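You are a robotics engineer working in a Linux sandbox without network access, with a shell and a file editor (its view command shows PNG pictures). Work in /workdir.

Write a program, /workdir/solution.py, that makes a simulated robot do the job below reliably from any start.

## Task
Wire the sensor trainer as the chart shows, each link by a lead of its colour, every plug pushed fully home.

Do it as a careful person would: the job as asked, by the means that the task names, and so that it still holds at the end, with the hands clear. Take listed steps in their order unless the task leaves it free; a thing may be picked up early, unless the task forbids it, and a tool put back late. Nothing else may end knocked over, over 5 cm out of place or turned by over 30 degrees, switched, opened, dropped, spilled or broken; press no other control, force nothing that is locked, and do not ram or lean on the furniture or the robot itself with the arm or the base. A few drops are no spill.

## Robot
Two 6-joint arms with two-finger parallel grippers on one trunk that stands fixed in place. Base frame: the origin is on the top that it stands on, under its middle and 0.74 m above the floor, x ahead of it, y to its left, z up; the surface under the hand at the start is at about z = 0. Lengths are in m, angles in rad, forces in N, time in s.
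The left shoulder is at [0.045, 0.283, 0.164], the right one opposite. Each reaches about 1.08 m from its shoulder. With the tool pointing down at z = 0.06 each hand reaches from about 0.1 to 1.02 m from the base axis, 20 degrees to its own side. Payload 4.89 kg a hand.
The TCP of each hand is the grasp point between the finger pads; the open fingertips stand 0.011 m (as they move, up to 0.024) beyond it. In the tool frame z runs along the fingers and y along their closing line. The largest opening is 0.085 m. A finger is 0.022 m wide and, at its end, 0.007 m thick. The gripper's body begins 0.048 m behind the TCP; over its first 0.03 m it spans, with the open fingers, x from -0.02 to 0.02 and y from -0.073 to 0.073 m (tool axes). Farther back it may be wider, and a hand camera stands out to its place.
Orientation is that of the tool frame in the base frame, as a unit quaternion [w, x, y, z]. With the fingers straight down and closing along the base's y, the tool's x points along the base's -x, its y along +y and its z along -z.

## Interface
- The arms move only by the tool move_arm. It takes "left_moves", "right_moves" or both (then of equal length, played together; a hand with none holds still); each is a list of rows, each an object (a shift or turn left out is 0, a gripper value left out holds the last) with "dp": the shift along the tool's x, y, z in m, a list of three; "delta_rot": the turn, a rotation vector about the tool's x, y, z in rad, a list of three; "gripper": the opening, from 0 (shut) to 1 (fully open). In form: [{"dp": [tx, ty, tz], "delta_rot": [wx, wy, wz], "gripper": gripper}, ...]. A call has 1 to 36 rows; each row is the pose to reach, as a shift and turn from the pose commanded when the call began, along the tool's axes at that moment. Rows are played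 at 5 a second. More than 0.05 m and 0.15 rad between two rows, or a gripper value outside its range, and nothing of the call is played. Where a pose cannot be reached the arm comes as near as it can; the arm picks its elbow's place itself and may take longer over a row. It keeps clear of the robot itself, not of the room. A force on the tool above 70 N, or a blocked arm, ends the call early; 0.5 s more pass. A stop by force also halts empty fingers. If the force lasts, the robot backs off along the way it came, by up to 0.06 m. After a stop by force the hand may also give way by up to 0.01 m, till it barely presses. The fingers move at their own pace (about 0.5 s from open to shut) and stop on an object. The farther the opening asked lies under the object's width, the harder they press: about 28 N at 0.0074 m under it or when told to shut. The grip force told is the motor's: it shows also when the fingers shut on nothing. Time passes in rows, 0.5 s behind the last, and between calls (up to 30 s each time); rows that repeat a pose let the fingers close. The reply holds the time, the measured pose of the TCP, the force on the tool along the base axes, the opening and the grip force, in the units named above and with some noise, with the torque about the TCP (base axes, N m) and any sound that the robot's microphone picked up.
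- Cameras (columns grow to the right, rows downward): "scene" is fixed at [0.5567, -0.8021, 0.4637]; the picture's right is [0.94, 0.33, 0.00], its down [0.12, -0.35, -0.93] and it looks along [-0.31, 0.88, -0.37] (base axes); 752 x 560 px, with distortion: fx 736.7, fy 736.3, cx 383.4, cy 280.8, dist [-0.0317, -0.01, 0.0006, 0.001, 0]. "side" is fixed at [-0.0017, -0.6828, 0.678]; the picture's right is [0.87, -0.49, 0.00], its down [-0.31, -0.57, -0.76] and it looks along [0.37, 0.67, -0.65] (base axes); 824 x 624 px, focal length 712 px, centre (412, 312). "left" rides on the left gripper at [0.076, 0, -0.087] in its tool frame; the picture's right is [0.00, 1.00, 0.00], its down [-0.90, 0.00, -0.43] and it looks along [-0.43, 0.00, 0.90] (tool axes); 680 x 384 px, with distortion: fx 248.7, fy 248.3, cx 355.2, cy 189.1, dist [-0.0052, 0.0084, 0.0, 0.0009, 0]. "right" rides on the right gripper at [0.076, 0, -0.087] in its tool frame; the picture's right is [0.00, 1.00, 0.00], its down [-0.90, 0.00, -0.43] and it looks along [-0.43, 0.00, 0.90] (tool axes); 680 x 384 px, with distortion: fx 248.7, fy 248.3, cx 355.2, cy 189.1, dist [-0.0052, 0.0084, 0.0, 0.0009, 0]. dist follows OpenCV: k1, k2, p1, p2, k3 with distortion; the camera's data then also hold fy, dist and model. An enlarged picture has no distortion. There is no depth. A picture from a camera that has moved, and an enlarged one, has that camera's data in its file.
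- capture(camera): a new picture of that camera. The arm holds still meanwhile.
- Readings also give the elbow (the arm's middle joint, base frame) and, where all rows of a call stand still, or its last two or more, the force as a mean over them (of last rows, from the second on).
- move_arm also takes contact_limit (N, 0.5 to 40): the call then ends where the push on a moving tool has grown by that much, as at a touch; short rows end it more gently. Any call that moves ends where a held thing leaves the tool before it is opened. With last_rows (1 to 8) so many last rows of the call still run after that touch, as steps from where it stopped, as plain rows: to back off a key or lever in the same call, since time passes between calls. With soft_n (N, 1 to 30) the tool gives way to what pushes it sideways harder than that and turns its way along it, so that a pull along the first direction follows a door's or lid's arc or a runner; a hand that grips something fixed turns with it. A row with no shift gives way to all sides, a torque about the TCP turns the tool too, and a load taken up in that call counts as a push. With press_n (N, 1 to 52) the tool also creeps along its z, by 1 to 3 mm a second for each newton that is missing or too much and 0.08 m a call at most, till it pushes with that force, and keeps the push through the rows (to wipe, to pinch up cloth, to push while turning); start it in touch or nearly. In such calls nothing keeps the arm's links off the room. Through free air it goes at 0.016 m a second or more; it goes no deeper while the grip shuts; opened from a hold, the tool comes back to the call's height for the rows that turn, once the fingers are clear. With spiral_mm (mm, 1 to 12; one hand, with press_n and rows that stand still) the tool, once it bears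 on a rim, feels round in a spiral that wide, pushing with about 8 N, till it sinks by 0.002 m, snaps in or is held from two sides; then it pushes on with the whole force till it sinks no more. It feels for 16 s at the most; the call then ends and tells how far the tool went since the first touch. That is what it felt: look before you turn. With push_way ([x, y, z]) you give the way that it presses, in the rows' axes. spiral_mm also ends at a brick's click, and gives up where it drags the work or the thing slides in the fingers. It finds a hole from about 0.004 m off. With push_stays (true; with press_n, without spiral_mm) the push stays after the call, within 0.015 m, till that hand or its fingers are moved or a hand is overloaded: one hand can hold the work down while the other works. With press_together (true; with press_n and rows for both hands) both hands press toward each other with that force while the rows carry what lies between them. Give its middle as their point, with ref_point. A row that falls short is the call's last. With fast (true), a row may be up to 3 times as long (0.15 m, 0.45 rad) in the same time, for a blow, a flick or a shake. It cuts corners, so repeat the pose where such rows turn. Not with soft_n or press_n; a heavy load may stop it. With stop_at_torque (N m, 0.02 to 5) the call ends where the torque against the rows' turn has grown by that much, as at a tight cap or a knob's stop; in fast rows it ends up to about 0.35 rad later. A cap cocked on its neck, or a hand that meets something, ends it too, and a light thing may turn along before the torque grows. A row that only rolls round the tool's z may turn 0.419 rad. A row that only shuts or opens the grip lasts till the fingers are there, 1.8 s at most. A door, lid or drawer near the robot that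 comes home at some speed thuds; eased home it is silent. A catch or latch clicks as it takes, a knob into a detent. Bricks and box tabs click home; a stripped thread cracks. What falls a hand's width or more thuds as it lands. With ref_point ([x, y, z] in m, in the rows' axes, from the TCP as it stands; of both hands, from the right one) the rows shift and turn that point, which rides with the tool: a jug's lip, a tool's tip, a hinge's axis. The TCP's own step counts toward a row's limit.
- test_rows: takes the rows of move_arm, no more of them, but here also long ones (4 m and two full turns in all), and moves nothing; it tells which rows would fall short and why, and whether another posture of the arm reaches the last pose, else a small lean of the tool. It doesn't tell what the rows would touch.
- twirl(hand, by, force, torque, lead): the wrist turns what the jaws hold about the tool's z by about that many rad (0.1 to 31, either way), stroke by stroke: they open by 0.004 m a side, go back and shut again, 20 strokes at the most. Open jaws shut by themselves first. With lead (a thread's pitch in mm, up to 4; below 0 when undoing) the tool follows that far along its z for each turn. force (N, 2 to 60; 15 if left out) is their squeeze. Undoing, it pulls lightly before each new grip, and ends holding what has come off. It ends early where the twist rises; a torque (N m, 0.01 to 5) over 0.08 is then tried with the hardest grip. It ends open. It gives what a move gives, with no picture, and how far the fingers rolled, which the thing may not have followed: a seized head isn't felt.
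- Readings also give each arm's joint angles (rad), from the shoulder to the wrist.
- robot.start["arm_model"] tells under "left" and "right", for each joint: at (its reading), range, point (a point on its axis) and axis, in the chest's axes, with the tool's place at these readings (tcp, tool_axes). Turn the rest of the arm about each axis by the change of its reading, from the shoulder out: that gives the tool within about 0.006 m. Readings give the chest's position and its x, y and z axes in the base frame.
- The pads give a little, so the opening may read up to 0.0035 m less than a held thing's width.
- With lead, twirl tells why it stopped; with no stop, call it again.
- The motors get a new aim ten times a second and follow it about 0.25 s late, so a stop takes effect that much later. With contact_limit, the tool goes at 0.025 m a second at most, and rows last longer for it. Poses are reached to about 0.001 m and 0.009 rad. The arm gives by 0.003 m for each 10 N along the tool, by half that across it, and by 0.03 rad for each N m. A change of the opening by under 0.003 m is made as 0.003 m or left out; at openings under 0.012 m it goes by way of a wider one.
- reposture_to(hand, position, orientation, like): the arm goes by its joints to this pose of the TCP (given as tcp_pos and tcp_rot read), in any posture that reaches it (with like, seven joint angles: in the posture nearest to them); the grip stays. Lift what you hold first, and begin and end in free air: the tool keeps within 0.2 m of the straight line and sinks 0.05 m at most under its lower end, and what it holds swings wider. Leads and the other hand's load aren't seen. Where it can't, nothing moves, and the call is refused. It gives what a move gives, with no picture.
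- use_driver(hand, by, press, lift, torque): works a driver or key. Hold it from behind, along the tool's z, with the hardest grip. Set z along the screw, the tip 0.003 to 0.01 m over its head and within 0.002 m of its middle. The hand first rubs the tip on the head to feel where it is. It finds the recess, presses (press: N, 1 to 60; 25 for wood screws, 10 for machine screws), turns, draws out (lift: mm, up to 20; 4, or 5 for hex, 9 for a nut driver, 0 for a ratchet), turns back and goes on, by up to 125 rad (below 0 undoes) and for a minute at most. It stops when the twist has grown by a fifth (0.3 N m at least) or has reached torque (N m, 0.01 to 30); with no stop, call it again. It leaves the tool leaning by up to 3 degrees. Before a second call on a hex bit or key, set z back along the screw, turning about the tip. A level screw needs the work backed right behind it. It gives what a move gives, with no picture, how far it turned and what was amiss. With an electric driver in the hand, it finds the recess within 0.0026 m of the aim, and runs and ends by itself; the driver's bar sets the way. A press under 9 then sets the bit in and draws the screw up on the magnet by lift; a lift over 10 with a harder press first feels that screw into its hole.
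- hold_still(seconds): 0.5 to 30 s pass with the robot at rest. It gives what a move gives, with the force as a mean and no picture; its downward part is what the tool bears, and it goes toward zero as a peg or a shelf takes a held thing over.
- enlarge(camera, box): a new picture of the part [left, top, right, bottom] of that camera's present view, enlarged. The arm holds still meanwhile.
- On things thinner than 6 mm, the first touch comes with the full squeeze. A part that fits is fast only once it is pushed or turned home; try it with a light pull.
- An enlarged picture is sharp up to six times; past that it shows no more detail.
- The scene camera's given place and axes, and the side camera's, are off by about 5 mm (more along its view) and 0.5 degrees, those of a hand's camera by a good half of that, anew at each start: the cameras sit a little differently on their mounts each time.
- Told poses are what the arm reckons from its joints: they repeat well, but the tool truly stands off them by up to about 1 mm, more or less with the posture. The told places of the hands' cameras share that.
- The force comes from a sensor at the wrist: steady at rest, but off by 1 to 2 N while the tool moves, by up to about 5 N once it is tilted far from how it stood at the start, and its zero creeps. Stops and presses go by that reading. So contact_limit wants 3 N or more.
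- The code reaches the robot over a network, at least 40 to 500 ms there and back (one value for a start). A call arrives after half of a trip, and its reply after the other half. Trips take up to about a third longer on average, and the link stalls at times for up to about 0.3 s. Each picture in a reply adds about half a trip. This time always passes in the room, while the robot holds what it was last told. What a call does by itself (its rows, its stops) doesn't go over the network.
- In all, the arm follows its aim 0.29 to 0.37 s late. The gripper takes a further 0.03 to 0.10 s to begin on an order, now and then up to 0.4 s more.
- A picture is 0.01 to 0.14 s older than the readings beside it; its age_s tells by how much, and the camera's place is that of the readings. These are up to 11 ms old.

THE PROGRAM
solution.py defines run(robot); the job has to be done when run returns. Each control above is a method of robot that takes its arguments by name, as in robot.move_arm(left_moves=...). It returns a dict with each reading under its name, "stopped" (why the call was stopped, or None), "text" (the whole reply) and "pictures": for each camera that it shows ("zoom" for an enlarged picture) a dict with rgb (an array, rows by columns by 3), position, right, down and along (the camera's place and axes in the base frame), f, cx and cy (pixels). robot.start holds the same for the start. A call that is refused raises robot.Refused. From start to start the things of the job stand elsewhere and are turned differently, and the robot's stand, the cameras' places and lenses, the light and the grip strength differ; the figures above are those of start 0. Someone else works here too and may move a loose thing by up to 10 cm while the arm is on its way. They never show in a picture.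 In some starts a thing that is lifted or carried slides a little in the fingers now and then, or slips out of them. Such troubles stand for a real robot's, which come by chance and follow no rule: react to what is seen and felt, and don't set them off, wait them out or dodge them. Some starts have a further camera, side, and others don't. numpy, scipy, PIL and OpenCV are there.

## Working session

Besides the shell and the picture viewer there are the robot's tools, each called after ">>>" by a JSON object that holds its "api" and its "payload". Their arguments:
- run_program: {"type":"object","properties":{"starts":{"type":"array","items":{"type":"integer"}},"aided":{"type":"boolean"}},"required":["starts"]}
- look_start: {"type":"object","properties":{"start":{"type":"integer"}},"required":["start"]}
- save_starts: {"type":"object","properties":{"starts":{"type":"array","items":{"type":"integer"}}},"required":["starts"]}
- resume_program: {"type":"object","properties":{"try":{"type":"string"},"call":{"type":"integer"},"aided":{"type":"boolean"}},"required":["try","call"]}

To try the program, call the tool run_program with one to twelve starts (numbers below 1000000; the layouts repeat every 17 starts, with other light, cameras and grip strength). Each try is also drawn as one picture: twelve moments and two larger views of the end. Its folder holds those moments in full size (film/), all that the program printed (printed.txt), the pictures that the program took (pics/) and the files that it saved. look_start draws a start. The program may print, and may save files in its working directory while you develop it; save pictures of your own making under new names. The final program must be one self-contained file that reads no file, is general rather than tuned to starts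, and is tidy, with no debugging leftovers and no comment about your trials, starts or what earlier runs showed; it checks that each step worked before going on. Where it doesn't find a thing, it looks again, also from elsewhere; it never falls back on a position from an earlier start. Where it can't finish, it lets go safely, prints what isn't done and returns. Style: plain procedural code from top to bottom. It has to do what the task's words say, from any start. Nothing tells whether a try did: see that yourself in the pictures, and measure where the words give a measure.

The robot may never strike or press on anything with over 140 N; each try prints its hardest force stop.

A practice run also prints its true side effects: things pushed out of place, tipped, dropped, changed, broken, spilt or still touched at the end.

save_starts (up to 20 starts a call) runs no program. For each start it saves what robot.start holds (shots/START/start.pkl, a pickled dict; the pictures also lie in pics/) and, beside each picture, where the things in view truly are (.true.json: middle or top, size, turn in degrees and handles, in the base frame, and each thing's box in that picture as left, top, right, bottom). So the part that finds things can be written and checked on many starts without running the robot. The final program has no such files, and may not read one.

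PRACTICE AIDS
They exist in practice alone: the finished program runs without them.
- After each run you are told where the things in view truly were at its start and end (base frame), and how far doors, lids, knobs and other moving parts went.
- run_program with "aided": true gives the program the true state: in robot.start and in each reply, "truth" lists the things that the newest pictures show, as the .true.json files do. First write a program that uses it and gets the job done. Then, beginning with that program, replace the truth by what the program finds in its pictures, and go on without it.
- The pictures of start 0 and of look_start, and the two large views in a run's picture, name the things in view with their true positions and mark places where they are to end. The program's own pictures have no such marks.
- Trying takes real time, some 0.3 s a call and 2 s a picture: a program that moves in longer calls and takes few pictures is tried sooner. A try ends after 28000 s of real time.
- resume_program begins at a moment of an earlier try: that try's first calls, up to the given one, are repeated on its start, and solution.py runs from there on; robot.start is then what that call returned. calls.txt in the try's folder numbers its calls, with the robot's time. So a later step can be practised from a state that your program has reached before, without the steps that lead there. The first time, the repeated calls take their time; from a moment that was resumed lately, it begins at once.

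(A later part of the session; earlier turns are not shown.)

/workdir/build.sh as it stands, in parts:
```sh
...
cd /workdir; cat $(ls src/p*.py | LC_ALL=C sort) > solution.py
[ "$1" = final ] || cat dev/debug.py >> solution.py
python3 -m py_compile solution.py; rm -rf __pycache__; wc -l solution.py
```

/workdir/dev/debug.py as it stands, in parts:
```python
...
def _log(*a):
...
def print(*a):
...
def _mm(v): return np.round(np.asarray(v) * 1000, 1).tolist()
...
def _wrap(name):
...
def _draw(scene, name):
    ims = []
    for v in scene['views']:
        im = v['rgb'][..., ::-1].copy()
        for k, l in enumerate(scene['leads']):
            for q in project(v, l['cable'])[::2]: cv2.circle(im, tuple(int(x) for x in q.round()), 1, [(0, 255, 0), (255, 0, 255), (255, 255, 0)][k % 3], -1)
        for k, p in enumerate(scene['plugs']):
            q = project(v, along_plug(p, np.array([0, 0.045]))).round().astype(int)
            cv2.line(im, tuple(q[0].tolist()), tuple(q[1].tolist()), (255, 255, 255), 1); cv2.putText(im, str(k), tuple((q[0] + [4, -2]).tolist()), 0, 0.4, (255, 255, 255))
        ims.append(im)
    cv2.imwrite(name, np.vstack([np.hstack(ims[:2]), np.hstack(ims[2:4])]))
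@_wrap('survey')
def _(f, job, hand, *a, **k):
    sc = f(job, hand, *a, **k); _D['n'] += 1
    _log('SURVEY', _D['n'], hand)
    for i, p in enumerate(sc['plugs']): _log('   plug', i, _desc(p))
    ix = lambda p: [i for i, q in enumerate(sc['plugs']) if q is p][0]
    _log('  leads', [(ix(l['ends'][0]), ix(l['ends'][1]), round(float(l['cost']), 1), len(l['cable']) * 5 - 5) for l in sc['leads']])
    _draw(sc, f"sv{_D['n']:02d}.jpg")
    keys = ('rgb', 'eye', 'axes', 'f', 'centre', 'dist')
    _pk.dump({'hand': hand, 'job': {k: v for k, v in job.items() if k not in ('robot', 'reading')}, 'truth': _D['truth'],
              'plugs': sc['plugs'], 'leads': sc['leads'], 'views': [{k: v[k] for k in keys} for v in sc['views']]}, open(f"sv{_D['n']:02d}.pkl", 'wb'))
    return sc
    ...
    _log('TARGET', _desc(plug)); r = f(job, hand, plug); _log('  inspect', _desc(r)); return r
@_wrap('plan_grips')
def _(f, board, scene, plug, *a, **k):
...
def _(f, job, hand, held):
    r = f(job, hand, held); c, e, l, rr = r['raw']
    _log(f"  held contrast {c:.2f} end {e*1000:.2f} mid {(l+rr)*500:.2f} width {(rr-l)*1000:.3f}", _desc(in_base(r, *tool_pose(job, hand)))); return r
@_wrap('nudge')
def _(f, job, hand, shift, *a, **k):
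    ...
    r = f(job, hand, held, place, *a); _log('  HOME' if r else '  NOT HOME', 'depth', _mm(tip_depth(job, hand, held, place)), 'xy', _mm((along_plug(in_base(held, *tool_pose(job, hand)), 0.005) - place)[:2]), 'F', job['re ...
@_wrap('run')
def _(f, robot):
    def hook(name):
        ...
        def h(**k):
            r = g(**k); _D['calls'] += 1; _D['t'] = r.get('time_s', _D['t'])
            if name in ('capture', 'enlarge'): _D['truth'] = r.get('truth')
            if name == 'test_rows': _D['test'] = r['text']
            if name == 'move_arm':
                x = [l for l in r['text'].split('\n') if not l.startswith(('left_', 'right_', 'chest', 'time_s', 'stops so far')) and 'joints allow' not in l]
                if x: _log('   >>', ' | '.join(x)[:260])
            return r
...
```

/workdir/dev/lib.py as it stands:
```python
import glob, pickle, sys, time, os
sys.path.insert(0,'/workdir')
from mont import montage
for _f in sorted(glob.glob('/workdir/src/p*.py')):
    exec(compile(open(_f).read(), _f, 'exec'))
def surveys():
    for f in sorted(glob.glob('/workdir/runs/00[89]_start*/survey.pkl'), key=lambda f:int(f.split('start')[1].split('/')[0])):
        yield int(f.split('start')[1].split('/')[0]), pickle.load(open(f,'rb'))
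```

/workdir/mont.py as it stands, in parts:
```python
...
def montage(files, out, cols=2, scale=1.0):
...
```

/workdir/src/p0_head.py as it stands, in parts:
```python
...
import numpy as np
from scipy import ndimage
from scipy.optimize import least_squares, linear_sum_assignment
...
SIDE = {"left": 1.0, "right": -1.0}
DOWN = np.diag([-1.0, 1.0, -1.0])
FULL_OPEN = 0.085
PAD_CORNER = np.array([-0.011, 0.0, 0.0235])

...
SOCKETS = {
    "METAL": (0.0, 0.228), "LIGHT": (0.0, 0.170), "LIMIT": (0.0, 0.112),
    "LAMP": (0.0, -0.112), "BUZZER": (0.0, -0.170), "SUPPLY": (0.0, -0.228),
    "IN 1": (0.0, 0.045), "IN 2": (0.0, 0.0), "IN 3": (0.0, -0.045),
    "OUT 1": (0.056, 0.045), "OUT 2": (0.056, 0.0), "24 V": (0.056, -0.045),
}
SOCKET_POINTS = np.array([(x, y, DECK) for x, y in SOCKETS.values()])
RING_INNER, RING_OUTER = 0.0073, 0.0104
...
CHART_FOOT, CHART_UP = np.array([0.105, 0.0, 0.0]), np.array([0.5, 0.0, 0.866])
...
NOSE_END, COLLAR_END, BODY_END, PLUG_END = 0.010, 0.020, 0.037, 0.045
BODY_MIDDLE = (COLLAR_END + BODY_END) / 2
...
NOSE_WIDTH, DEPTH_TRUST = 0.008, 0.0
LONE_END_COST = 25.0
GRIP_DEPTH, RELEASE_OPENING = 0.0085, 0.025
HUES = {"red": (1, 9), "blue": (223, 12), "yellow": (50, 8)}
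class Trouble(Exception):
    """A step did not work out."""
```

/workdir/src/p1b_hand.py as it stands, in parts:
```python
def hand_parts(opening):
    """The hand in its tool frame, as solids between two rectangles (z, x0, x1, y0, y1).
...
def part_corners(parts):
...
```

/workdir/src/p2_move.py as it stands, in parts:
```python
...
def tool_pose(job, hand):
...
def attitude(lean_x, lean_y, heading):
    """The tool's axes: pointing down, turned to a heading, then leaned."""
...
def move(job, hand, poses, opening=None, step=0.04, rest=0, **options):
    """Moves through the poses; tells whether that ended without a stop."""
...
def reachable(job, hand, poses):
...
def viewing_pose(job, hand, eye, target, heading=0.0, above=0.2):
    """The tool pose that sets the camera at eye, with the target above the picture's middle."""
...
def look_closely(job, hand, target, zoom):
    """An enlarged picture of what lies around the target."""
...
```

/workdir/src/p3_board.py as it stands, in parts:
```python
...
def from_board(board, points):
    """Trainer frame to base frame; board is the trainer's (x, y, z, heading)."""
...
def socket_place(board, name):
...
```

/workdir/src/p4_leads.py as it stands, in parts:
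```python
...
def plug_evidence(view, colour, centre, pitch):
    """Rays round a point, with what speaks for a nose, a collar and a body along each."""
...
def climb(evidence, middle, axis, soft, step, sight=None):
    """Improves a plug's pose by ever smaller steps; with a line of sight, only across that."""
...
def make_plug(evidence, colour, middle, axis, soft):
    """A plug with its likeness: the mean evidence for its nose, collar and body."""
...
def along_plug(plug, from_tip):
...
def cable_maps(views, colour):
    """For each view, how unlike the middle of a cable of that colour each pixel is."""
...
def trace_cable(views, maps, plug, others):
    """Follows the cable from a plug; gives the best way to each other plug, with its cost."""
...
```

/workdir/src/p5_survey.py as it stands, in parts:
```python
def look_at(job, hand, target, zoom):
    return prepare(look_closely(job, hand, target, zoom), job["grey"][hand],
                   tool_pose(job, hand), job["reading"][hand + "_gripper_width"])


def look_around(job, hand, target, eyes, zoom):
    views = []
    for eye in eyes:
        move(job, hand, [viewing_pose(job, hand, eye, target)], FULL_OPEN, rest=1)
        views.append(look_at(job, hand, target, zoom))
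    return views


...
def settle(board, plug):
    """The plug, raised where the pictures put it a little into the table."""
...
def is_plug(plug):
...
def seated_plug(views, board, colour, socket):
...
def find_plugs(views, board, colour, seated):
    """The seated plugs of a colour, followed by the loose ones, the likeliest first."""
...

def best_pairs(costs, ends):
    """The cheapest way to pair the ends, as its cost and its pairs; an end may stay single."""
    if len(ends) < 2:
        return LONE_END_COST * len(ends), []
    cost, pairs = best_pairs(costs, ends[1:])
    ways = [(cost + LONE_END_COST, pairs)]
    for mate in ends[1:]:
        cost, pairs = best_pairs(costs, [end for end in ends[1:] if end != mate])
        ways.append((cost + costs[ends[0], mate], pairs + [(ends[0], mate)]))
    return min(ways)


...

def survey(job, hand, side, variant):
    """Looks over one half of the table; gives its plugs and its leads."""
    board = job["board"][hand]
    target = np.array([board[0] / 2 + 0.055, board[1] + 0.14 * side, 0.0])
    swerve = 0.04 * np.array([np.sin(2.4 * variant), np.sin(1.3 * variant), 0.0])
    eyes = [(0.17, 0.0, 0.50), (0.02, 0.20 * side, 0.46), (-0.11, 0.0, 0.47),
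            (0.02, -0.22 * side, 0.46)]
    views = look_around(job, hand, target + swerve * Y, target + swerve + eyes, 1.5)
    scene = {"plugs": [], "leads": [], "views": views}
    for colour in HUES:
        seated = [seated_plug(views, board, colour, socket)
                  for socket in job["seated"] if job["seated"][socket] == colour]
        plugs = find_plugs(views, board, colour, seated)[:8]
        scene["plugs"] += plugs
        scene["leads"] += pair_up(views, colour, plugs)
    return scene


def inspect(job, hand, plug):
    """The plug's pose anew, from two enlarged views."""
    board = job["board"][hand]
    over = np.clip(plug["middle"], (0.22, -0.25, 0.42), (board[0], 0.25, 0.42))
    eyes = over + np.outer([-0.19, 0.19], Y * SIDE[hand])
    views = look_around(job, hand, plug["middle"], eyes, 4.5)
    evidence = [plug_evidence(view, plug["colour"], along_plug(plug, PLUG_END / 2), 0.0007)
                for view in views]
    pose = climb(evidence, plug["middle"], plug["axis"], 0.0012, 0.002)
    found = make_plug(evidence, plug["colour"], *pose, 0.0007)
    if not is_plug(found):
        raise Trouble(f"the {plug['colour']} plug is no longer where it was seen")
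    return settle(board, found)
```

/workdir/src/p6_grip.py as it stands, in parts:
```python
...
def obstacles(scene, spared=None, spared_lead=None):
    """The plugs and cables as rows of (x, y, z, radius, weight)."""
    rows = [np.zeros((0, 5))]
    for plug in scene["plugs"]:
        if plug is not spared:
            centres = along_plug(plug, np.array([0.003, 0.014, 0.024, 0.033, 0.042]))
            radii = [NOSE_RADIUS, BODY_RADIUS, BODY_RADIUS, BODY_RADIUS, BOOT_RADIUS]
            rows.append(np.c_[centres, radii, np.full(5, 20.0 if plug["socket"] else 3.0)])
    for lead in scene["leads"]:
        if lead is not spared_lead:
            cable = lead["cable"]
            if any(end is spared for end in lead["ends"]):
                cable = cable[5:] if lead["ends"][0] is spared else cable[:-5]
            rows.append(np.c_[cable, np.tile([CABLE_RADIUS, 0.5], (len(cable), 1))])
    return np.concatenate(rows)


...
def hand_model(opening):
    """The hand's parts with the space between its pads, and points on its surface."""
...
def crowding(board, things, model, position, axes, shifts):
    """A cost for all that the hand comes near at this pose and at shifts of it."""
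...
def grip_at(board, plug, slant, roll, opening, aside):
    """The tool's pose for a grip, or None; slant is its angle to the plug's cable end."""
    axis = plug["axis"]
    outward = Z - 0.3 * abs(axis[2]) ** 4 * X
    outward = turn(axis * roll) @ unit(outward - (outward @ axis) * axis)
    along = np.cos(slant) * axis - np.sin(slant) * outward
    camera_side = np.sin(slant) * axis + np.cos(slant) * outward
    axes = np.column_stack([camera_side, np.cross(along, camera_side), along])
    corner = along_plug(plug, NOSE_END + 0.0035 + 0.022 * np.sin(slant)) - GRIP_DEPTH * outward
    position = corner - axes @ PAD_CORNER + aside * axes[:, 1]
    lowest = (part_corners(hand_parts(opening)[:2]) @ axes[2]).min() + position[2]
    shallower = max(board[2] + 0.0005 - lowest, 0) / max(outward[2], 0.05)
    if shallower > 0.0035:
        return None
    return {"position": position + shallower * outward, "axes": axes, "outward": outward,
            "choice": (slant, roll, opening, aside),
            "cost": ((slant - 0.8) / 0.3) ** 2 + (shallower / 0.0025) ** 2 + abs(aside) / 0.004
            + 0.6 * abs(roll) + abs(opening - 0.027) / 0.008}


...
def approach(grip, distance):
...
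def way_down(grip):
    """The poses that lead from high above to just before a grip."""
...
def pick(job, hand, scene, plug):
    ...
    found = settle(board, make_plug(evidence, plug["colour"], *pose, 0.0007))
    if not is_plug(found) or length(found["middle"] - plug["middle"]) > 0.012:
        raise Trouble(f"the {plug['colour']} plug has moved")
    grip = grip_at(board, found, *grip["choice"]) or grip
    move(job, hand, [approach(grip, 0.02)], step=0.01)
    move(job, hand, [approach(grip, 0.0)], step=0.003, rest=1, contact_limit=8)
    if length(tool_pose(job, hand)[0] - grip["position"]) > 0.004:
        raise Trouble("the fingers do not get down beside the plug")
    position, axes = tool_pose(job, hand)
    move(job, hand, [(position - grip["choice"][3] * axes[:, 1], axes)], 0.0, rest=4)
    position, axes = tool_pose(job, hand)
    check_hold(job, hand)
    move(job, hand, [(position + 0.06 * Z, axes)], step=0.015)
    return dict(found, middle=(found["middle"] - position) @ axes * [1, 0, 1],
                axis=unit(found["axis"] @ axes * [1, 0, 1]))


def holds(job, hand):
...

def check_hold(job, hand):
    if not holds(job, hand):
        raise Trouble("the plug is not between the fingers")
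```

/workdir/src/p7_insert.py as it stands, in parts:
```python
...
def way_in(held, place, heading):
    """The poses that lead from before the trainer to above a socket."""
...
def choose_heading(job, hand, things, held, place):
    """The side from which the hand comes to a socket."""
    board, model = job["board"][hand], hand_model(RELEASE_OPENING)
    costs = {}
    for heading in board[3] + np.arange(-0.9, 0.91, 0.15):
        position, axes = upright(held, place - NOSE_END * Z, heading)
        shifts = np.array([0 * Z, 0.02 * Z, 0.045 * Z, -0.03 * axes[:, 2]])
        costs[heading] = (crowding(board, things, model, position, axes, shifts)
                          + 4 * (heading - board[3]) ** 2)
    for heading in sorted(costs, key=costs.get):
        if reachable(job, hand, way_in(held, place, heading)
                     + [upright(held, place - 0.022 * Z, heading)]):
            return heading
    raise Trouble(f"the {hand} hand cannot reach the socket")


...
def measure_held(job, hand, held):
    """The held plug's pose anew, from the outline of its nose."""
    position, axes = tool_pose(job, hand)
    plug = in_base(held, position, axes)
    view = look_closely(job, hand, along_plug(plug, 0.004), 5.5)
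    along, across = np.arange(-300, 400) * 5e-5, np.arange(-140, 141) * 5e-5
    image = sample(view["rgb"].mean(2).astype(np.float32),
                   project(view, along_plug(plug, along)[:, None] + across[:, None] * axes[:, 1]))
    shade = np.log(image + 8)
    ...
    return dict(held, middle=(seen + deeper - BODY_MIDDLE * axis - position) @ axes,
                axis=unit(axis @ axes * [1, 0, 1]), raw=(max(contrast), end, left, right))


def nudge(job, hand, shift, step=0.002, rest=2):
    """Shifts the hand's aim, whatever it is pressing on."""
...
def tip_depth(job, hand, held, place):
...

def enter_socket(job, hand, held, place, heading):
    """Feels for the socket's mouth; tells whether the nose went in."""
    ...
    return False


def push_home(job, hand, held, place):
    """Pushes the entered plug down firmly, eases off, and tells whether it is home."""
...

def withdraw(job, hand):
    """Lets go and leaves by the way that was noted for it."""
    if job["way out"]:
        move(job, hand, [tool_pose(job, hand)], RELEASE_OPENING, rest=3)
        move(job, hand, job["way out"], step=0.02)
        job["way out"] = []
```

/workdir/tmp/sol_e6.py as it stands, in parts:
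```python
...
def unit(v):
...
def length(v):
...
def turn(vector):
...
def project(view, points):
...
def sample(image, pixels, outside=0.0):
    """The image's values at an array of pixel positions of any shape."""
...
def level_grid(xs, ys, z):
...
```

View /workdir/tmp/d.png

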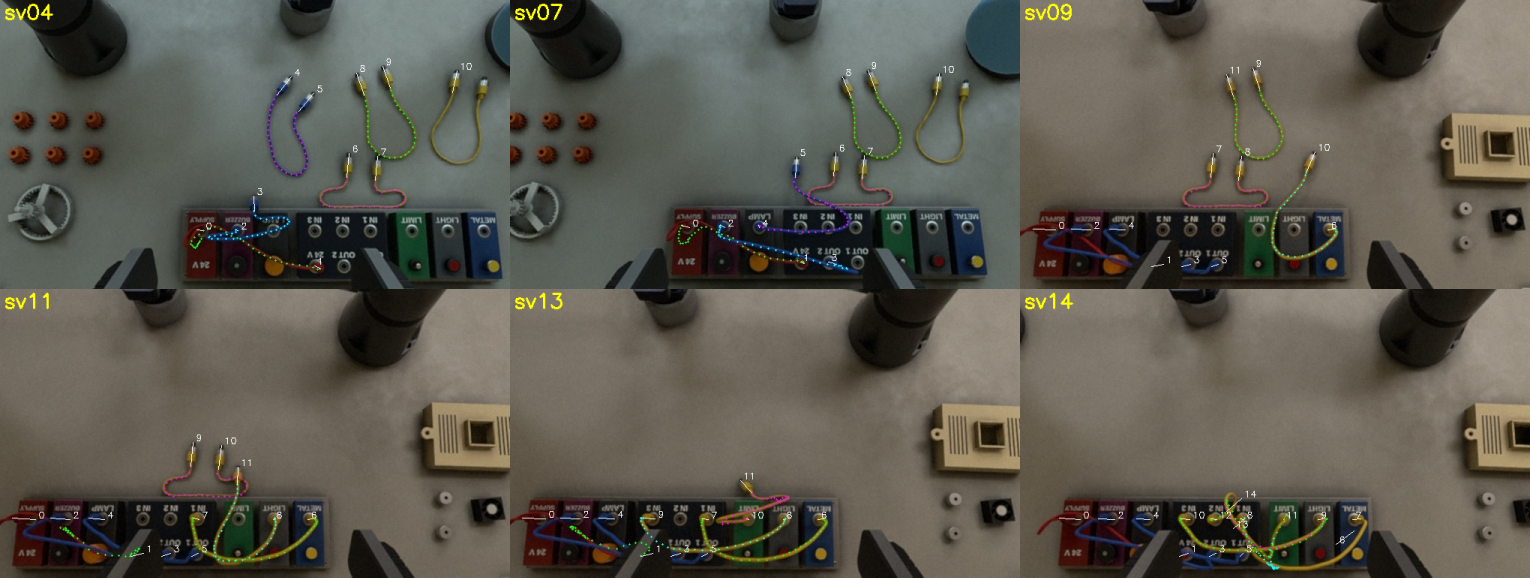

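```bash
cd /workdir && cat > dev/ed.py <<'EOF'
import re
def sub(f, a, b):
    p='/workdir/'+(f if '/' in f else 'src/'+f); s=open(p).read()
    assert s.count(a)==1, (f, s.count(a), a[:60])
    open(p,'w').write(s.replace(a,b))
def func(f, name, new):
    p='/workdir/src/'+f; s=open(p).read()
    m=re.search(r'^def '+name+r'\(.*?(?=\n\n\n|\n*\Z)', s, re.S|re.M); assert m, name
    open(p,'w').write(s[:m.start()]+new.strip('\n')+s[m.end():] if new else s[:m.start()]+s[m.end()+3:])
EOF
cd dev && python3 - <<'EOF'
from ed import *
sub('p0_head.py','PAD_CORNER =','SHOULDER_RADIUS = 0.072\nPAD_CORNER =')
sub('p0_head.py','LONE_END_COST = 25.0\n','LONE_END_COST, KNOWN_LEAD_COST, LOST_CABLE_COST = 24.0, 12.0, 45.0\n')
func('p4_leads.py','prepare','''
def add_colours(view, grey):
    """Adds a brightness map and a map for each lead colour, balanced on the table's grey."""
    image = cv2.GaussianBlur(view["rgb"].astype(np.float32), (0, 0), 0.6) / np.float32(grey)
    hue, _, value = cv2.split(cv2.cvtColor(image, cv2.COLOR_RGB2HSV))
    strength = np.clip(((value - image.min(2)) / (value + 0.12) - 0.1) / 0.5, 0, 1)
    for colour, (middle, width) in HUES.items():
        off = np.abs((hue - middle + 180) % 360 - 180)
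        view[colour] = strength * np.clip(2 - off / width, 0, 1)
    view["value"] = value
    return view


def open_part(job, hand, view):
    """The part of a view that neither the fingers nor the arm's shoulder hide."""
    position, axes = tool_pose(job, hand)
    parts = hand_parts(job["reading"][hand + "_gripper_width"])[:9]
    solids = list(part_corners(parts).reshape(9, -1, 3) @ axes.T + position)
    arm = job["robot"].start["arm_model"][hand]
    pivot, joint = np.array(arm["point"][:2]) + job["reading"]["chest position"]
    swing = turn(np.array(arm["axis"][0])
                 * (job["reading"][hand + "_joint angles"][0] - arm["at"][0]))
    ball = SHOULDER_RADIUS * unit(list(itertools.product((-1, 0, 1), repeat=3)))
    shoulder = np.r_[pivot + ball, pivot + 1.2 * swing @ (joint - pivot) + ball]
    if ((shoulder - view["eye"]) @ view["axes"][:, 2]).min() > 0.01:
        solids.append(shoulder)
    mask = np.ones(view["rgb"].shape[:2], np.float32)
    for solid in solids:
        cv2.fillConvexPoly(mask, cv2.convexHull(project(view, solid).round().astype(np.int32)), 0)
    return cv2.erode(mask, np.ones((5, 5)))
''')
func('p5_survey.py','look_at','''
def look_at(job, hand, target, zoom):
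    view = add_colours(look_closely(job, hand, target, zoom), job["grey"][hand])
    return dict(view, open=open_part(job, hand, view))
''')
func('p5_survey.py','look_around','''
def look_from(job, hand, eye, target, zoom):
    move(job, hand, [viewing_pose(job, hand, eye, target)], FULL_OPEN, rest=1)
    return look_at(job, hand, target, zoom)
''')
func('p5_survey.py','best_pairs','''
def best_pairs(costs, ends):
    """The cheapest pairing of the ends, as cost and pairs; costs[i, i] leaves i single."""
    if not ends:
        return 0.0, []
    ways = []
    for mate in ends:
        cost, pairs = best_pairs(costs, [end for end in ends[1:] if end != mate])
        ways.append((cost + costs[ends[0], mate], pairs + [(ends[0], mate)] * (mate != ends[0])))
    return min(ways)
''')
func('p5_survey.py','pair_up','''
def pair_up(views, colour, plugs, links):
    """Joins plugs into leads by following their cables."""
    maps = cable_maps(views, colour)
    traces = [trace_cable(views, maps, plug, plugs) for plug in plugs]
    costs = np.diag([LONE_END_COST * (1.0 if plug["socket"] else min(plug["likeness"].sum(), 1.2))
                     for plug in plugs])
    leads = {}
    for first, second in itertools.combinations(range(len(plugs)), 2):
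        ends = plugs[first], plugs[second]
        (cost, cable), (back_cost, back) = traces[first][second], traces[second][first]
        leads[first, second] = {"colour": colour, "ends": ends, "cost": min(cost, back_cost),
                                "cable": cable if cost <= back_cost else back[::-1]}
        known = any({end["socket"] for end in ends} == set(link[:2]) for link in links)
        costs[first, second] = min(cost, back_cost, KNOWN_LEAD_COST if known else LOST_CABLE_COST)
    return [leads[pair] for pair in best_pairs(costs, list(range(len(plugs))))[1]]
''')
func('p5_survey.py','survey','''
def survey(job, hand, side, variant):
    """Looks over one half of the table; gives its plugs and its leads."""
    board = job["board"][hand]
    swerve = 0.035 * np.array([np.sin(2.4 * variant), np.sin(1.3 * variant), 0.0])
    table = np.array([board[0] / 2 + 0.055, board[1] / 2 + 0.16 * side, 0.0]) + swerve * Y
    deck = np.array([board[0] - 0.02, board[1] + 0.12 * side, 0.06]) + swerve * Y
    sights = ((table, (0.02, -0.24 * side, 0.44)), (table, (-0.10, 0.0, 0.46)),
              (table, (0.14, 0.05 * side, 0.46)), (deck, (-0.12, 0.21 * side, 0.44)),
              (deck, (0.06, 0.0, 0.48)), (deck, (-0.18, -0.19 * side, 0.42)))
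    views = [look_from(job, hand, target + swerve + eye, target, 1.5) for target, eye in sights]
    scene = {"plugs": [], "leads": [], "views": views}
    for colour in HUES:
        seated = [seated_plug(views, board, colour, socket)
                  for socket in job["seated"] if job["seated"][socket] == colour]
        seated = [plug for plug in seated if plug["likeness"][2] > -0.2]
        plugs = find_plugs(views, board, colour, seated)[:8]
        scene["plugs"] += plugs
        scene["leads"] += pair_up(views, colour, plugs, job["links"])
    return scene
''')
sub('p5_survey.py','''    over = np.clip(plug["middle"], (0.22, -0.25, 0.42), (board[0], 0.25, 0.42))
    eyes = over + np.outer([-0.19, 0.19], Y * SIDE[hand])
    views = look_around(job, hand, plug["middle"], eyes, 4.5)
''','''    span = 0.25 if plug["middle"][0] > 0.26 else 0.1
    over = np.clip(plug["middle"] - 0.04 * X, (0.3, -span, 0.42), (board[0], span, 0.42))
    views = [look_from(job, hand, over + aside * SIDE[hand] * Y, plug["middle"], 4.5)
             for aside in (-0.19, 0.19)]
''')
sub('p6_grip.py','if lead is not spared_lead:','if lead is not spared_lead and lead["cost"] < LONE_END_COST:')
sub('p6_grip.py','''    corner = along_plug(plug, NOSE_END + 0.0035 + 0.022 * np.sin(slant)) - GRIP_DEPTH * outward
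''','''    corner = along_plug(plug, NOSE_END + 0.0035 + PAD_WIDTH * np.sin(slant))
    corner -= (GRIP_DEPTH + PAD_WIDTH * min(np.cos(slant), 0)) * outward
''')
sub('p0_head.py','PAD_CORNER = np.array([-0.011, 0.0, 0.0235])','PAD_WIDTH, PAD_CORNER = 0.022, np.array([-0.011, 0.0, 0.0235])')
sub('p0_head.py','GRIP_DEPTH, RELEASE_OPENING = 0.0085, 0.025','GRIP_DEPTH, RELEASE_OPENING, MAX_SLANT = 0.0085, 0.025, 1.15')
sub('p6_grip.py','''"cost": ((slant - 0.8) / 0.3) ** 2 + (shallower / 0.0025) ** 2 + abs(aside) / 0.004
            + 0.6 * abs(roll) + abs(opening - 0.027) / 0.008}''','''"cost": (8.0 if slant > MAX_SLANT else ((slant - 0.8) / 0.3) ** 2) + 0.6 * abs(roll)
            + (shallower / 0.0025) ** 2 + abs(aside) / 0.004 + abs(opening - 0.027) / 0.008}''')
func('p6_grip.py','plan_grips','''
def plan_grips(board, scene, plug, tried):
    """The grips on a plug, the best first; those like the ones tried in vain come late."""
    things = obstacles(scene, plug)
    rolls = [0.0, 0.17, -0.17, 0.35, -0.35, 0.6, -0.6, 1.0, -1.0, 1.5, -1.5]
    grips = []
    for opening, aside in ((0.027, 0.0), (0.021, 0.0), (0.023, 0.002), (0.023, -0.002)):
        model = hand_model(opening)
        for slant, roll in itertools.product((0.6, 0.8, 0.9, 1.0, 1.3, 1.57, 1.9), rolls):
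            grip = grip_at(board, plug, slant, roll, opening, aside)
            if grip is not None:
                shifts = np.outer([0.0, 0.008, 0.02, 0.04, 0.07], grip["outward"])
                grip["cost"] += crowding(board, things, model, grip["position"], grip["axes"],
                                         shifts)
                for old in tried:
                    if length(old["position"] - grip["position"]) < 0.015:
                        grip["cost"] += 6 * np.exp(-8 * ((old["axes"] - grip["axes"]) ** 2).sum())
                grips.append(grip)
    return sorted(grips, key=lambda grip: grip["cost"])
''')
func('p6_grip.py','pick','''
def sight_plug(job, hand, plug):
    """The plug's pose as it shows just before the fingers."""
    view = look_at(job, hand, plug["middle"], 2.5)
    evidence = [plug_evidence(view, plug["colour"], along_plug(plug, PLUG_END / 2), 0.0007)]
    pose = climb(evidence, plug["middle"], plug["axis"], 0.0012, 0.002,
                 unit(plug["middle"] - view["eye"]))
    found = make_plug(evidence, plug["colour"], *pose, 0.0007)
    if (not is_plug(found) or length(found["middle"] - plug["middle"]) > 0.012
            or found["axis"] @ plug["axis"] < 0.95):
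        raise Trouble(f"the {plug['colour']} plug has moved")
    return settle(job["board"][hand], found)


def pick(job, hand, scene, plug):
    """Grips the plug and lifts it; gives its pose in the tool frame."""
    board = job["board"][hand]
    plug.update(inspect(job, hand, plug))
    grips = plan_grips(board, scene, plug, job["tried"])[:40]
    grip = next((grip for grip in grips
                 if reachable(job, hand, way_down(grip) + [approach(grip, 0.0)])), None)
    if grip is None:
        raise OutOfReach(f"the {hand} hand cannot reach the {plug['colour']} plug")
    job["tried"].append(grip)
    opening, aside = grip["choice"][2:]
    if not move(job, hand, way_down(grip), opening, 0.03, rest=2):
        raise Trouble("the way to the plug is blocked")
    found = sight_plug(job, hand, plug)
    grip = grip_at(board, found, *grip["choice"]) or grip
    if not move(job, hand, [approach(grip, 0.02), approach(grip, 0.0)], step=0.003,
                contact_limit=12):
        if length(tool_pose(job, hand)[0] - grip["position"]) > 0.006:
            raise Trouble("the fingers do not get down beside the plug")
        move(job, hand, [approach(grip, 0.001)], step=0.002)
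    position, axes = tool_pose(job, hand)
    move(job, hand, [(position - aside * axes[:, 1], axes)], 0.0, rest=4)
    check_hold(job, hand)
    position, axes = tool_pose(job, hand)
    carry(job, hand, [(position + 0.06 * Z, axes)], 0.015)
    job["tried"].pop()
    return dict(found, middle=(found["middle"] - position) @ axes * [1, 0, 1],
                axis=unit(found["axis"] @ axes * [1, 0, 1]))
''')
func('p6_grip.py','check_hold','''
def check_hold(job, hand):
    if not holds(job, hand):
        raise Trouble("the plug is not between the fingers")


def carry(job, hand, poses, step, rest=0):
    arrived = move(job, hand, poses, step=step, rest=rest)
    check_hold(job, hand)
    if not arrived:
        raise Trouble("the way is blocked")
''')
func('p7_insert.py','upright','''
def slant_of(held):
    return np.arctan2(held["axis"][0], held["axis"][2])


def upright(held, tip, heading, tilt=0.0):
    """The tool's pose that stands the held plug upright or tilted, with its tip at that place."""
    axes = turn(Z * heading) @ turn(Y * (tilt - slant_of(held))) @ DOWN
    return tip - axes @ along_plug(held, 0.0), axes
''')
sub('p7_insert.py','raise Trouble(f"the {hand} hand cannot reach the socket")','raise OutOfReach(f"the {hand} hand cannot reach the socket")')
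func('p7_insert.py','enter_socket','''
def upward_force(job, hand):
    return job["reading"][hand + "_wrist_force"][2]


def enter_socket(job, hand, held, place, heading):
    """Feels for the socket's mouth; tells whether the nose went in."""
    free = upward_force(job, hand)
    for ahead in (0.0, 0.002, -0.002, 0.004, -0.004):
        mouth = place + ahead * turn(Z * heading) @ X
        arrived = move(job, hand, [upright(held, mouth + 0.003 * Z, heading)], step=0.005, rest=2,
                       contact_limit=10)
        check_hold(job, hand)
        if not arrived or upward_force(job, hand) - free > 6:
            return False
        nudge(job, hand, -0.0075 * Z)
        if upward_force(job, hand) - free < 7.5 and tip_depth(job, hand, held, place) > 0.0012:
            return True
        nudge(job, hand, 0.0075 * Z, 0.004, 0)
    return False
''')
func('p7_insert.py','plug_in','''
def line_up(job, hand, held, place):
    """Draws a loose lead straight before its socket, so that its other plug trails there."""
    height = HEIGHT(job)
    position, axes = tool_pose(job, hand)
    before = np.array([max(place[0] - 0.19, 0.2), place[1], height])
    poses = [(np.r_[position[:2], max(position[2], height)], axes), (before, DOWN)]
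    if reachable(job, hand, poses):
        carry(job, hand, poses, 0.02, 3)


def plug_in(job, hand, things, held, socket):
    place = socket_place(job["board"][hand], socket)
    heading = choose_heading(job, hand, things, held, place)
    carry(job, hand, way_in(held, place, heading), 0.02, 2)
    for _ in range(2):
        held = measure_held(job, hand, held)
        if enter_socket(job, hand, held, place, heading) and push_home(job, hand, held, place):
            job["seated"][socket] = held["colour"]
            return
        position, axes = tool_pose(job, hand)
        rise = 0.035 + tip_depth(job, hand, held, place)
        carry(job, hand, [(position + rise * Z, axes)], 0.008, 2)
    raise Trouble(f"the plug does not go home in {socket}")


def lay_down(job, hand, things, held, near):
    """Lays the held plug flat on a clear spot before the trainer, pointing at the robot."""
    board = job["board"][hand]
    spots = level_grid(board[0] - np.arange(0.13, 0.19, 0.015),
                       near[1] + np.arange(-0.07, 0.071, 0.01), board[2] + 0.012).reshape(-1, 3)
    gaps = np.min(length(spots[:, None] + BODY_MIDDLE * X - things[:, :3]), 1, initial=0.045)
    position, axes = tool_pose(job, hand)
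    tilt = min(np.pi / 2, slant_of(held) + 0.65)
    for spot in spots[np.argsort(0.1 * length(spots - near) - gaps)[:12]]:
        poses = [(np.r_[min(position[0], board[0] - 0.09), position[1], max(position[2], 0.1)],
                  axes), upright(held, spot + 0.08 * Z, 0.0, tilt)]
        if reachable(job, hand, poses + [upright(held, spot, 0.0, tilt)]):
            if move(job, hand, poses, step=0.02):
                move(job, hand, [upright(held, spot, 0.0, tilt)], step=0.005, contact_limit=6)
            return
''')
func('p7_insert.py','withdraw','''
def withdraw(job, hand):
    """Lets go, and backs out upward from under the cable."""
    position, axes = tool_pose(job, hand)
    move(job, hand, [(position, axes)], RELEASE_OPENING, rest=3)
    back = unit(np.cross(Z, axes[:, 1]))
    back *= np.clip(-2 * back[0], 0, 1)
    clear = np.maximum(position + 0.14 * back, (0.24, -1.0, 0.27))
    move(job, hand, [(position + 0.05 * back + 0.06 * Z, axes), (clear, attitude(0.0, -0.2, 0.0))],
         step=0.025)
''')
sub('p7_insert.py','''    position, axes = tool_pose(job, hand)
    move(job, hand, [(position, axes)], RELEASE_OPENING, rest=3)
''','''    position, axes = tool_pose(job, hand)
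    if position[2] > 0.25 and not holds(job, hand):
        return
    move(job, hand, [(position, axes)], RELEASE_OPENING, rest=3)
''')
sub('p7_insert.py','raw=(max(contrast), end, left, right))','raw=(max(contrast), end, left, right), view=view)')
sub('dev/debug.py',"c, e, l, rr = r['raw']\n","c, e, l, rr = r['raw']\n    _pk.dump({'view': r['view'], 'held': {k: held[k] for k in ('middle', 'axis', 'colour')}, 'pose': tool_pose(job, hand), 'truth': _D['truth'], 'board': job['board'][hand], 'hand': hand}, open(f\"held{_D['calls']:04d}.pkl\", 'wb'))\n")
sub('dev/debug.py',"np.hstack(ims[2:4])]","np.hstack(ims[2:4]), np.hstack(ims[4:6])]")
sub('dev/debug.py',"'views': [{k: v[k] for k in keys} for v in sc['views']]","'views': [dict({k: v[k] for k in keys}, open=np.packbits(v['open'] > 0.5, 1)) for v in sc['views']]")
sub('dev/debug.py',"        im = v['rgb'][..., ::-1].copy()\n","        im = v['rgb'][..., ::-1].copy(); im[::4, ::4][v['open'][::4, ::4] < 0.5] = (0, 0, 255)\n")
sub('dev/debug.py',"@_wrap('run')","""def HEIGHT(job):
    h = (0.08, 0.22)[(len(job['seated']) // 2 + int(job['board']['left'][1] * 1e5)) % 2]; _log('  STYLE', h); return h
@_wrap('lay_down')
def _(f, *a):
    _log('  LAY DOWN'); return f(*a)
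@_wrap('read_chart')
def _(f, *a):
    r = f(*a); _log('CHART', r); return r
@_wrap('run')""")
sub('dev/debug.py',"_log('   >>', ' | '.join(x)[:260])","_log('   >>', ' | '.join(x).split('; the commanded')[0][:200], _mm(r[[h for h in SIDE if h + '_moves' in k][0] + '_tcp_pos']))")
EOF
cat > ../src/p8_chart.py <<'EOF'
# ---------------------------------------------------------------- reading the chart

def word_shape(ink):
    """A line of print as a unit vector: its whole outline, and its last letter."""
    x, y, width, height = cv2.boundingRect((ink > 0.5).astype(np.uint8))
    if height < 8:
        raise Trouble("a label of the chart is blank")
    line = ink[y:y + height, x:x + width].astype(np.float32)
    shapes = [cv2.GaussianBlur(cv2.resize(part, size, interpolation=cv2.INTER_AREA), (0, 0), 1.2)
              for part, size in ((line, (64, 16)), (line[:, -int(0.75 * height):], (12, 16)))]
    return unit(np.concatenate([unit((shape - shape.mean()).ravel()) for shape in shapes]))


def printed(text):
    sheet = Image.new("L", (420, 90))
    ImageDraw.Draw(sheet).text((10, 10), text, 255, ImageFont.load_default(54), stroke_width=1)
    return np.asarray(sheet) / 255


def read_labels(labels, texts):
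    """The texts in the order in which the labels show them."""
    shapes = []
    for label in labels:
        ground, ink = np.percentile(label, (30, 97))
        shapes.append(word_shape(np.clip((label - ground) / (ink - ground + 1e-6), 0, 1)))
    likeness = np.array(shapes) @ np.array([word_shape(printed(text)) for text in texts]).T
    rows, order = linear_sum_assignment(-likeness)
    if likeness[rows, order].min() < 0.4:
        raise Trouble("a label of the chart is not legible")
    return order


def links_on_chart(view, board):
    """The chart's rows, each as (module, hub socket, colour)."""
    up, across = np.arange(0.275, 0.035, -0.0005), np.arange(0.2, -0.2, -0.0005)
    sheet = project(view, from_board(board, CHART_FOOT + up[:, None, None] * CHART_UP
                                     + across[:, None] * Y))
    shade = sample(view["rgb"].min(2).astype(np.float32), sheet)
    dark = shade < 0.7 * np.percentile(shade, 80)
    patches = ndimage.binary_opening(ndimage.binary_fill_holes(dark), np.ones((31, 61)))
    boxes = ndimage.find_objects(ndimage.label(patches)[0])
    columns = [[box for box in boxes if (box[1].start > len(across) / 2) == right]
               for right in (False, True)]
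    if any(len(column) != len(MODULES) for column in columns):
        raise Trouble("the chart's labels are not found")
    labels = [[shade[box][6:-6, 7:-7] for box in column] for column in columns]
    modules = read_labels(labels[0], MODULES)
    hubs = read_labels(labels[1], ["HUB  " + name for name in HUB_SOCKETS])
    lines = [sheet[left[0], left[1].stop + 20:right[1].start - 20] for left, right in zip(*columns)]
    return [(MODULES[module], HUB_SOCKETS[hub],
             max(HUES, key=lambda colour: sample(view[colour], line).sum()))
            for module, hub, line in zip(modules, hubs, lines)]


def read_chart(job, hand):
    board = job["board"][hand]
    middle = from_board(board, CHART_FOOT + 0.155 * CHART_UP)
    for eye in ((-0.16, 0.0, 0.36), (-0.13, 0.1, 0.42), (-0.15, -0.1, 0.32)):
        try:
            return links_on_chart(look_from(job, hand, from_board(board, eye), middle, 2.1), board)
        except Trouble as trouble:
            print(f"Looking again: {trouble}.")
    raise Trouble("the chart cannot be read")


EOF
python3 - <<'EOF'
from ed import *
sub('p0_head.py','from scipy import ndimage','from PIL import Image, ImageDraw, ImageFont\nfrom scipy import ndimage')
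sub('p0_head.py','SOCKET_POINTS =','MODULES, HUB_SOCKETS = list(SOCKETS)[:6], list(SOCKETS)[6:]\nSOCKET_POINTS =')
sub('p0_head.py','''    """A step did not work out."""
''','''    """A step did not work out."""


class OutOfReach(Trouble):
    """This hand cannot get there."""
''')
EOF
cat > t2.py <<'EOF'
from lib import *
import lib
_l=linear_sum_assignment
def lsa(c):
    r,o=_l(c); tot=sorted(-c[range(6),p].sum() for p in itertools.permutations(range(6)))
    print('   min %.2f margin %.2f'%(-c[r,o].max(),tot[-1]-tot[-2]),end=''); return r,o
lib.linear_sum_assignment=lsa
for s,o in surveys():
    v=o['chart'][0]; b=o['job']['board']['left']
    g=from_board(b,level_grid(np.arange(-0.3,-0.06,0.01),np.arange(-0.3,0.3,0.01),0.))
    add_colours(v,np.median(sample(o['left'][0]['rgb'],project(o['left'][0],g)),(0,1)))
    try: print(' ',s,' '.join(a[:3]+h.replace(' ','')+c[0] for a,h,c in links_on_chart(v,b)))
    except Trouble as t: print(s,t)
EOF
python3 t2.py
```

```text
   min 0.83 margin 0.30   min 0.42 margin 0.06  0 METIN1y LIGIN3y LIMIN2y LAMOUT2b BUZOUT1b SUP24Vr
   min 0.76 margin 0.30   min 0.42 margin 0.07  1 METIN1y LIGIN3y LIMIN2y LAMOUT2b BUZOUT1b SUP24Vr
   min 0.78 margin 0.34   min 0.43 margin 0.01  2 METIN2y LIGIN3y LIMIN1y LAMOUT1b BUZOUT2b SUP24Vr
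   min 0.78 margin 0.26   min 0.48 margin 0.04  4 METIN3y LIGIN1y LIMIN2y LAMOUT1b BUZOUT2b SUP24Vr
   min 0.82 margin 0.32   min 0.49 margin 0.20  5 METIN1y LIGIN3y LIMIN2y LAMOUT1b BUZOUT2b SUP24Vr
   min 0.79 margin 0.31   min 0.31 margin 0.016 a label of the chart is not legible
   min 0.83 margin 0.29   min 0.40 margin 0.017 a label of the chart is not legible
   min 0.77 margin 0.29   min 0.56 margin 0.05  9 METIN1y LIGIN3y LIMIN2y LAMOUT2b BUZOUT1b SUP24Vr
   min 0.82 margin 0.34   min 0.50 margin 0.03  10 METIN3y LIGIN1y LIMIN2y LAMOUT1b BUZOUT2b SUP24Vr
   min 0.83 margin 0.28   min 0.53 margin 0.01  11 METIN1y LIGIN3y LIMIN2y LAMOUT2b BUZOUT1b SUP24Vr
   min 0.79 margin 0.24   min 0.47 margin 0.18  13 METIN1y LIGIN3y LIMIN2y LAMOUT1b BUZOUT2b SUP24Vr
   min 0.77 margin 0.33   min 0.27 margin 0.0115 a label of the chart is not legible
```

```bash
cd /workdir/dev && cat > t3.py <<'EOF'
from lib import *
import lib
ims=[]
_w=word_shape
def ws(ink):
    x, y, width, height = cv2.boundingRect((ink > 0.5).astype(np.uint8))
    im=cv2.cvtColor((ink*255).astype(np.uint8),8); cv2.rectangle(im,(x,y),(x+width,y+height),(0,0,255))
    ims.append(cv2.resize(im,(210,45))); return _w(ink)
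lib.word_shape=ws
for s,o in list(surveys())[2:4]:
    v=o['chart'][0]; b=o['job']['board']['left']
    add_colours(v,[130,120,100])
    try: links_on_chart(v,b)
    except Trouble: pass
montage(ims,'/workdir/tmp/c.png',6,1)
EOF
python3 t3.py
```

```text
(no output)
```

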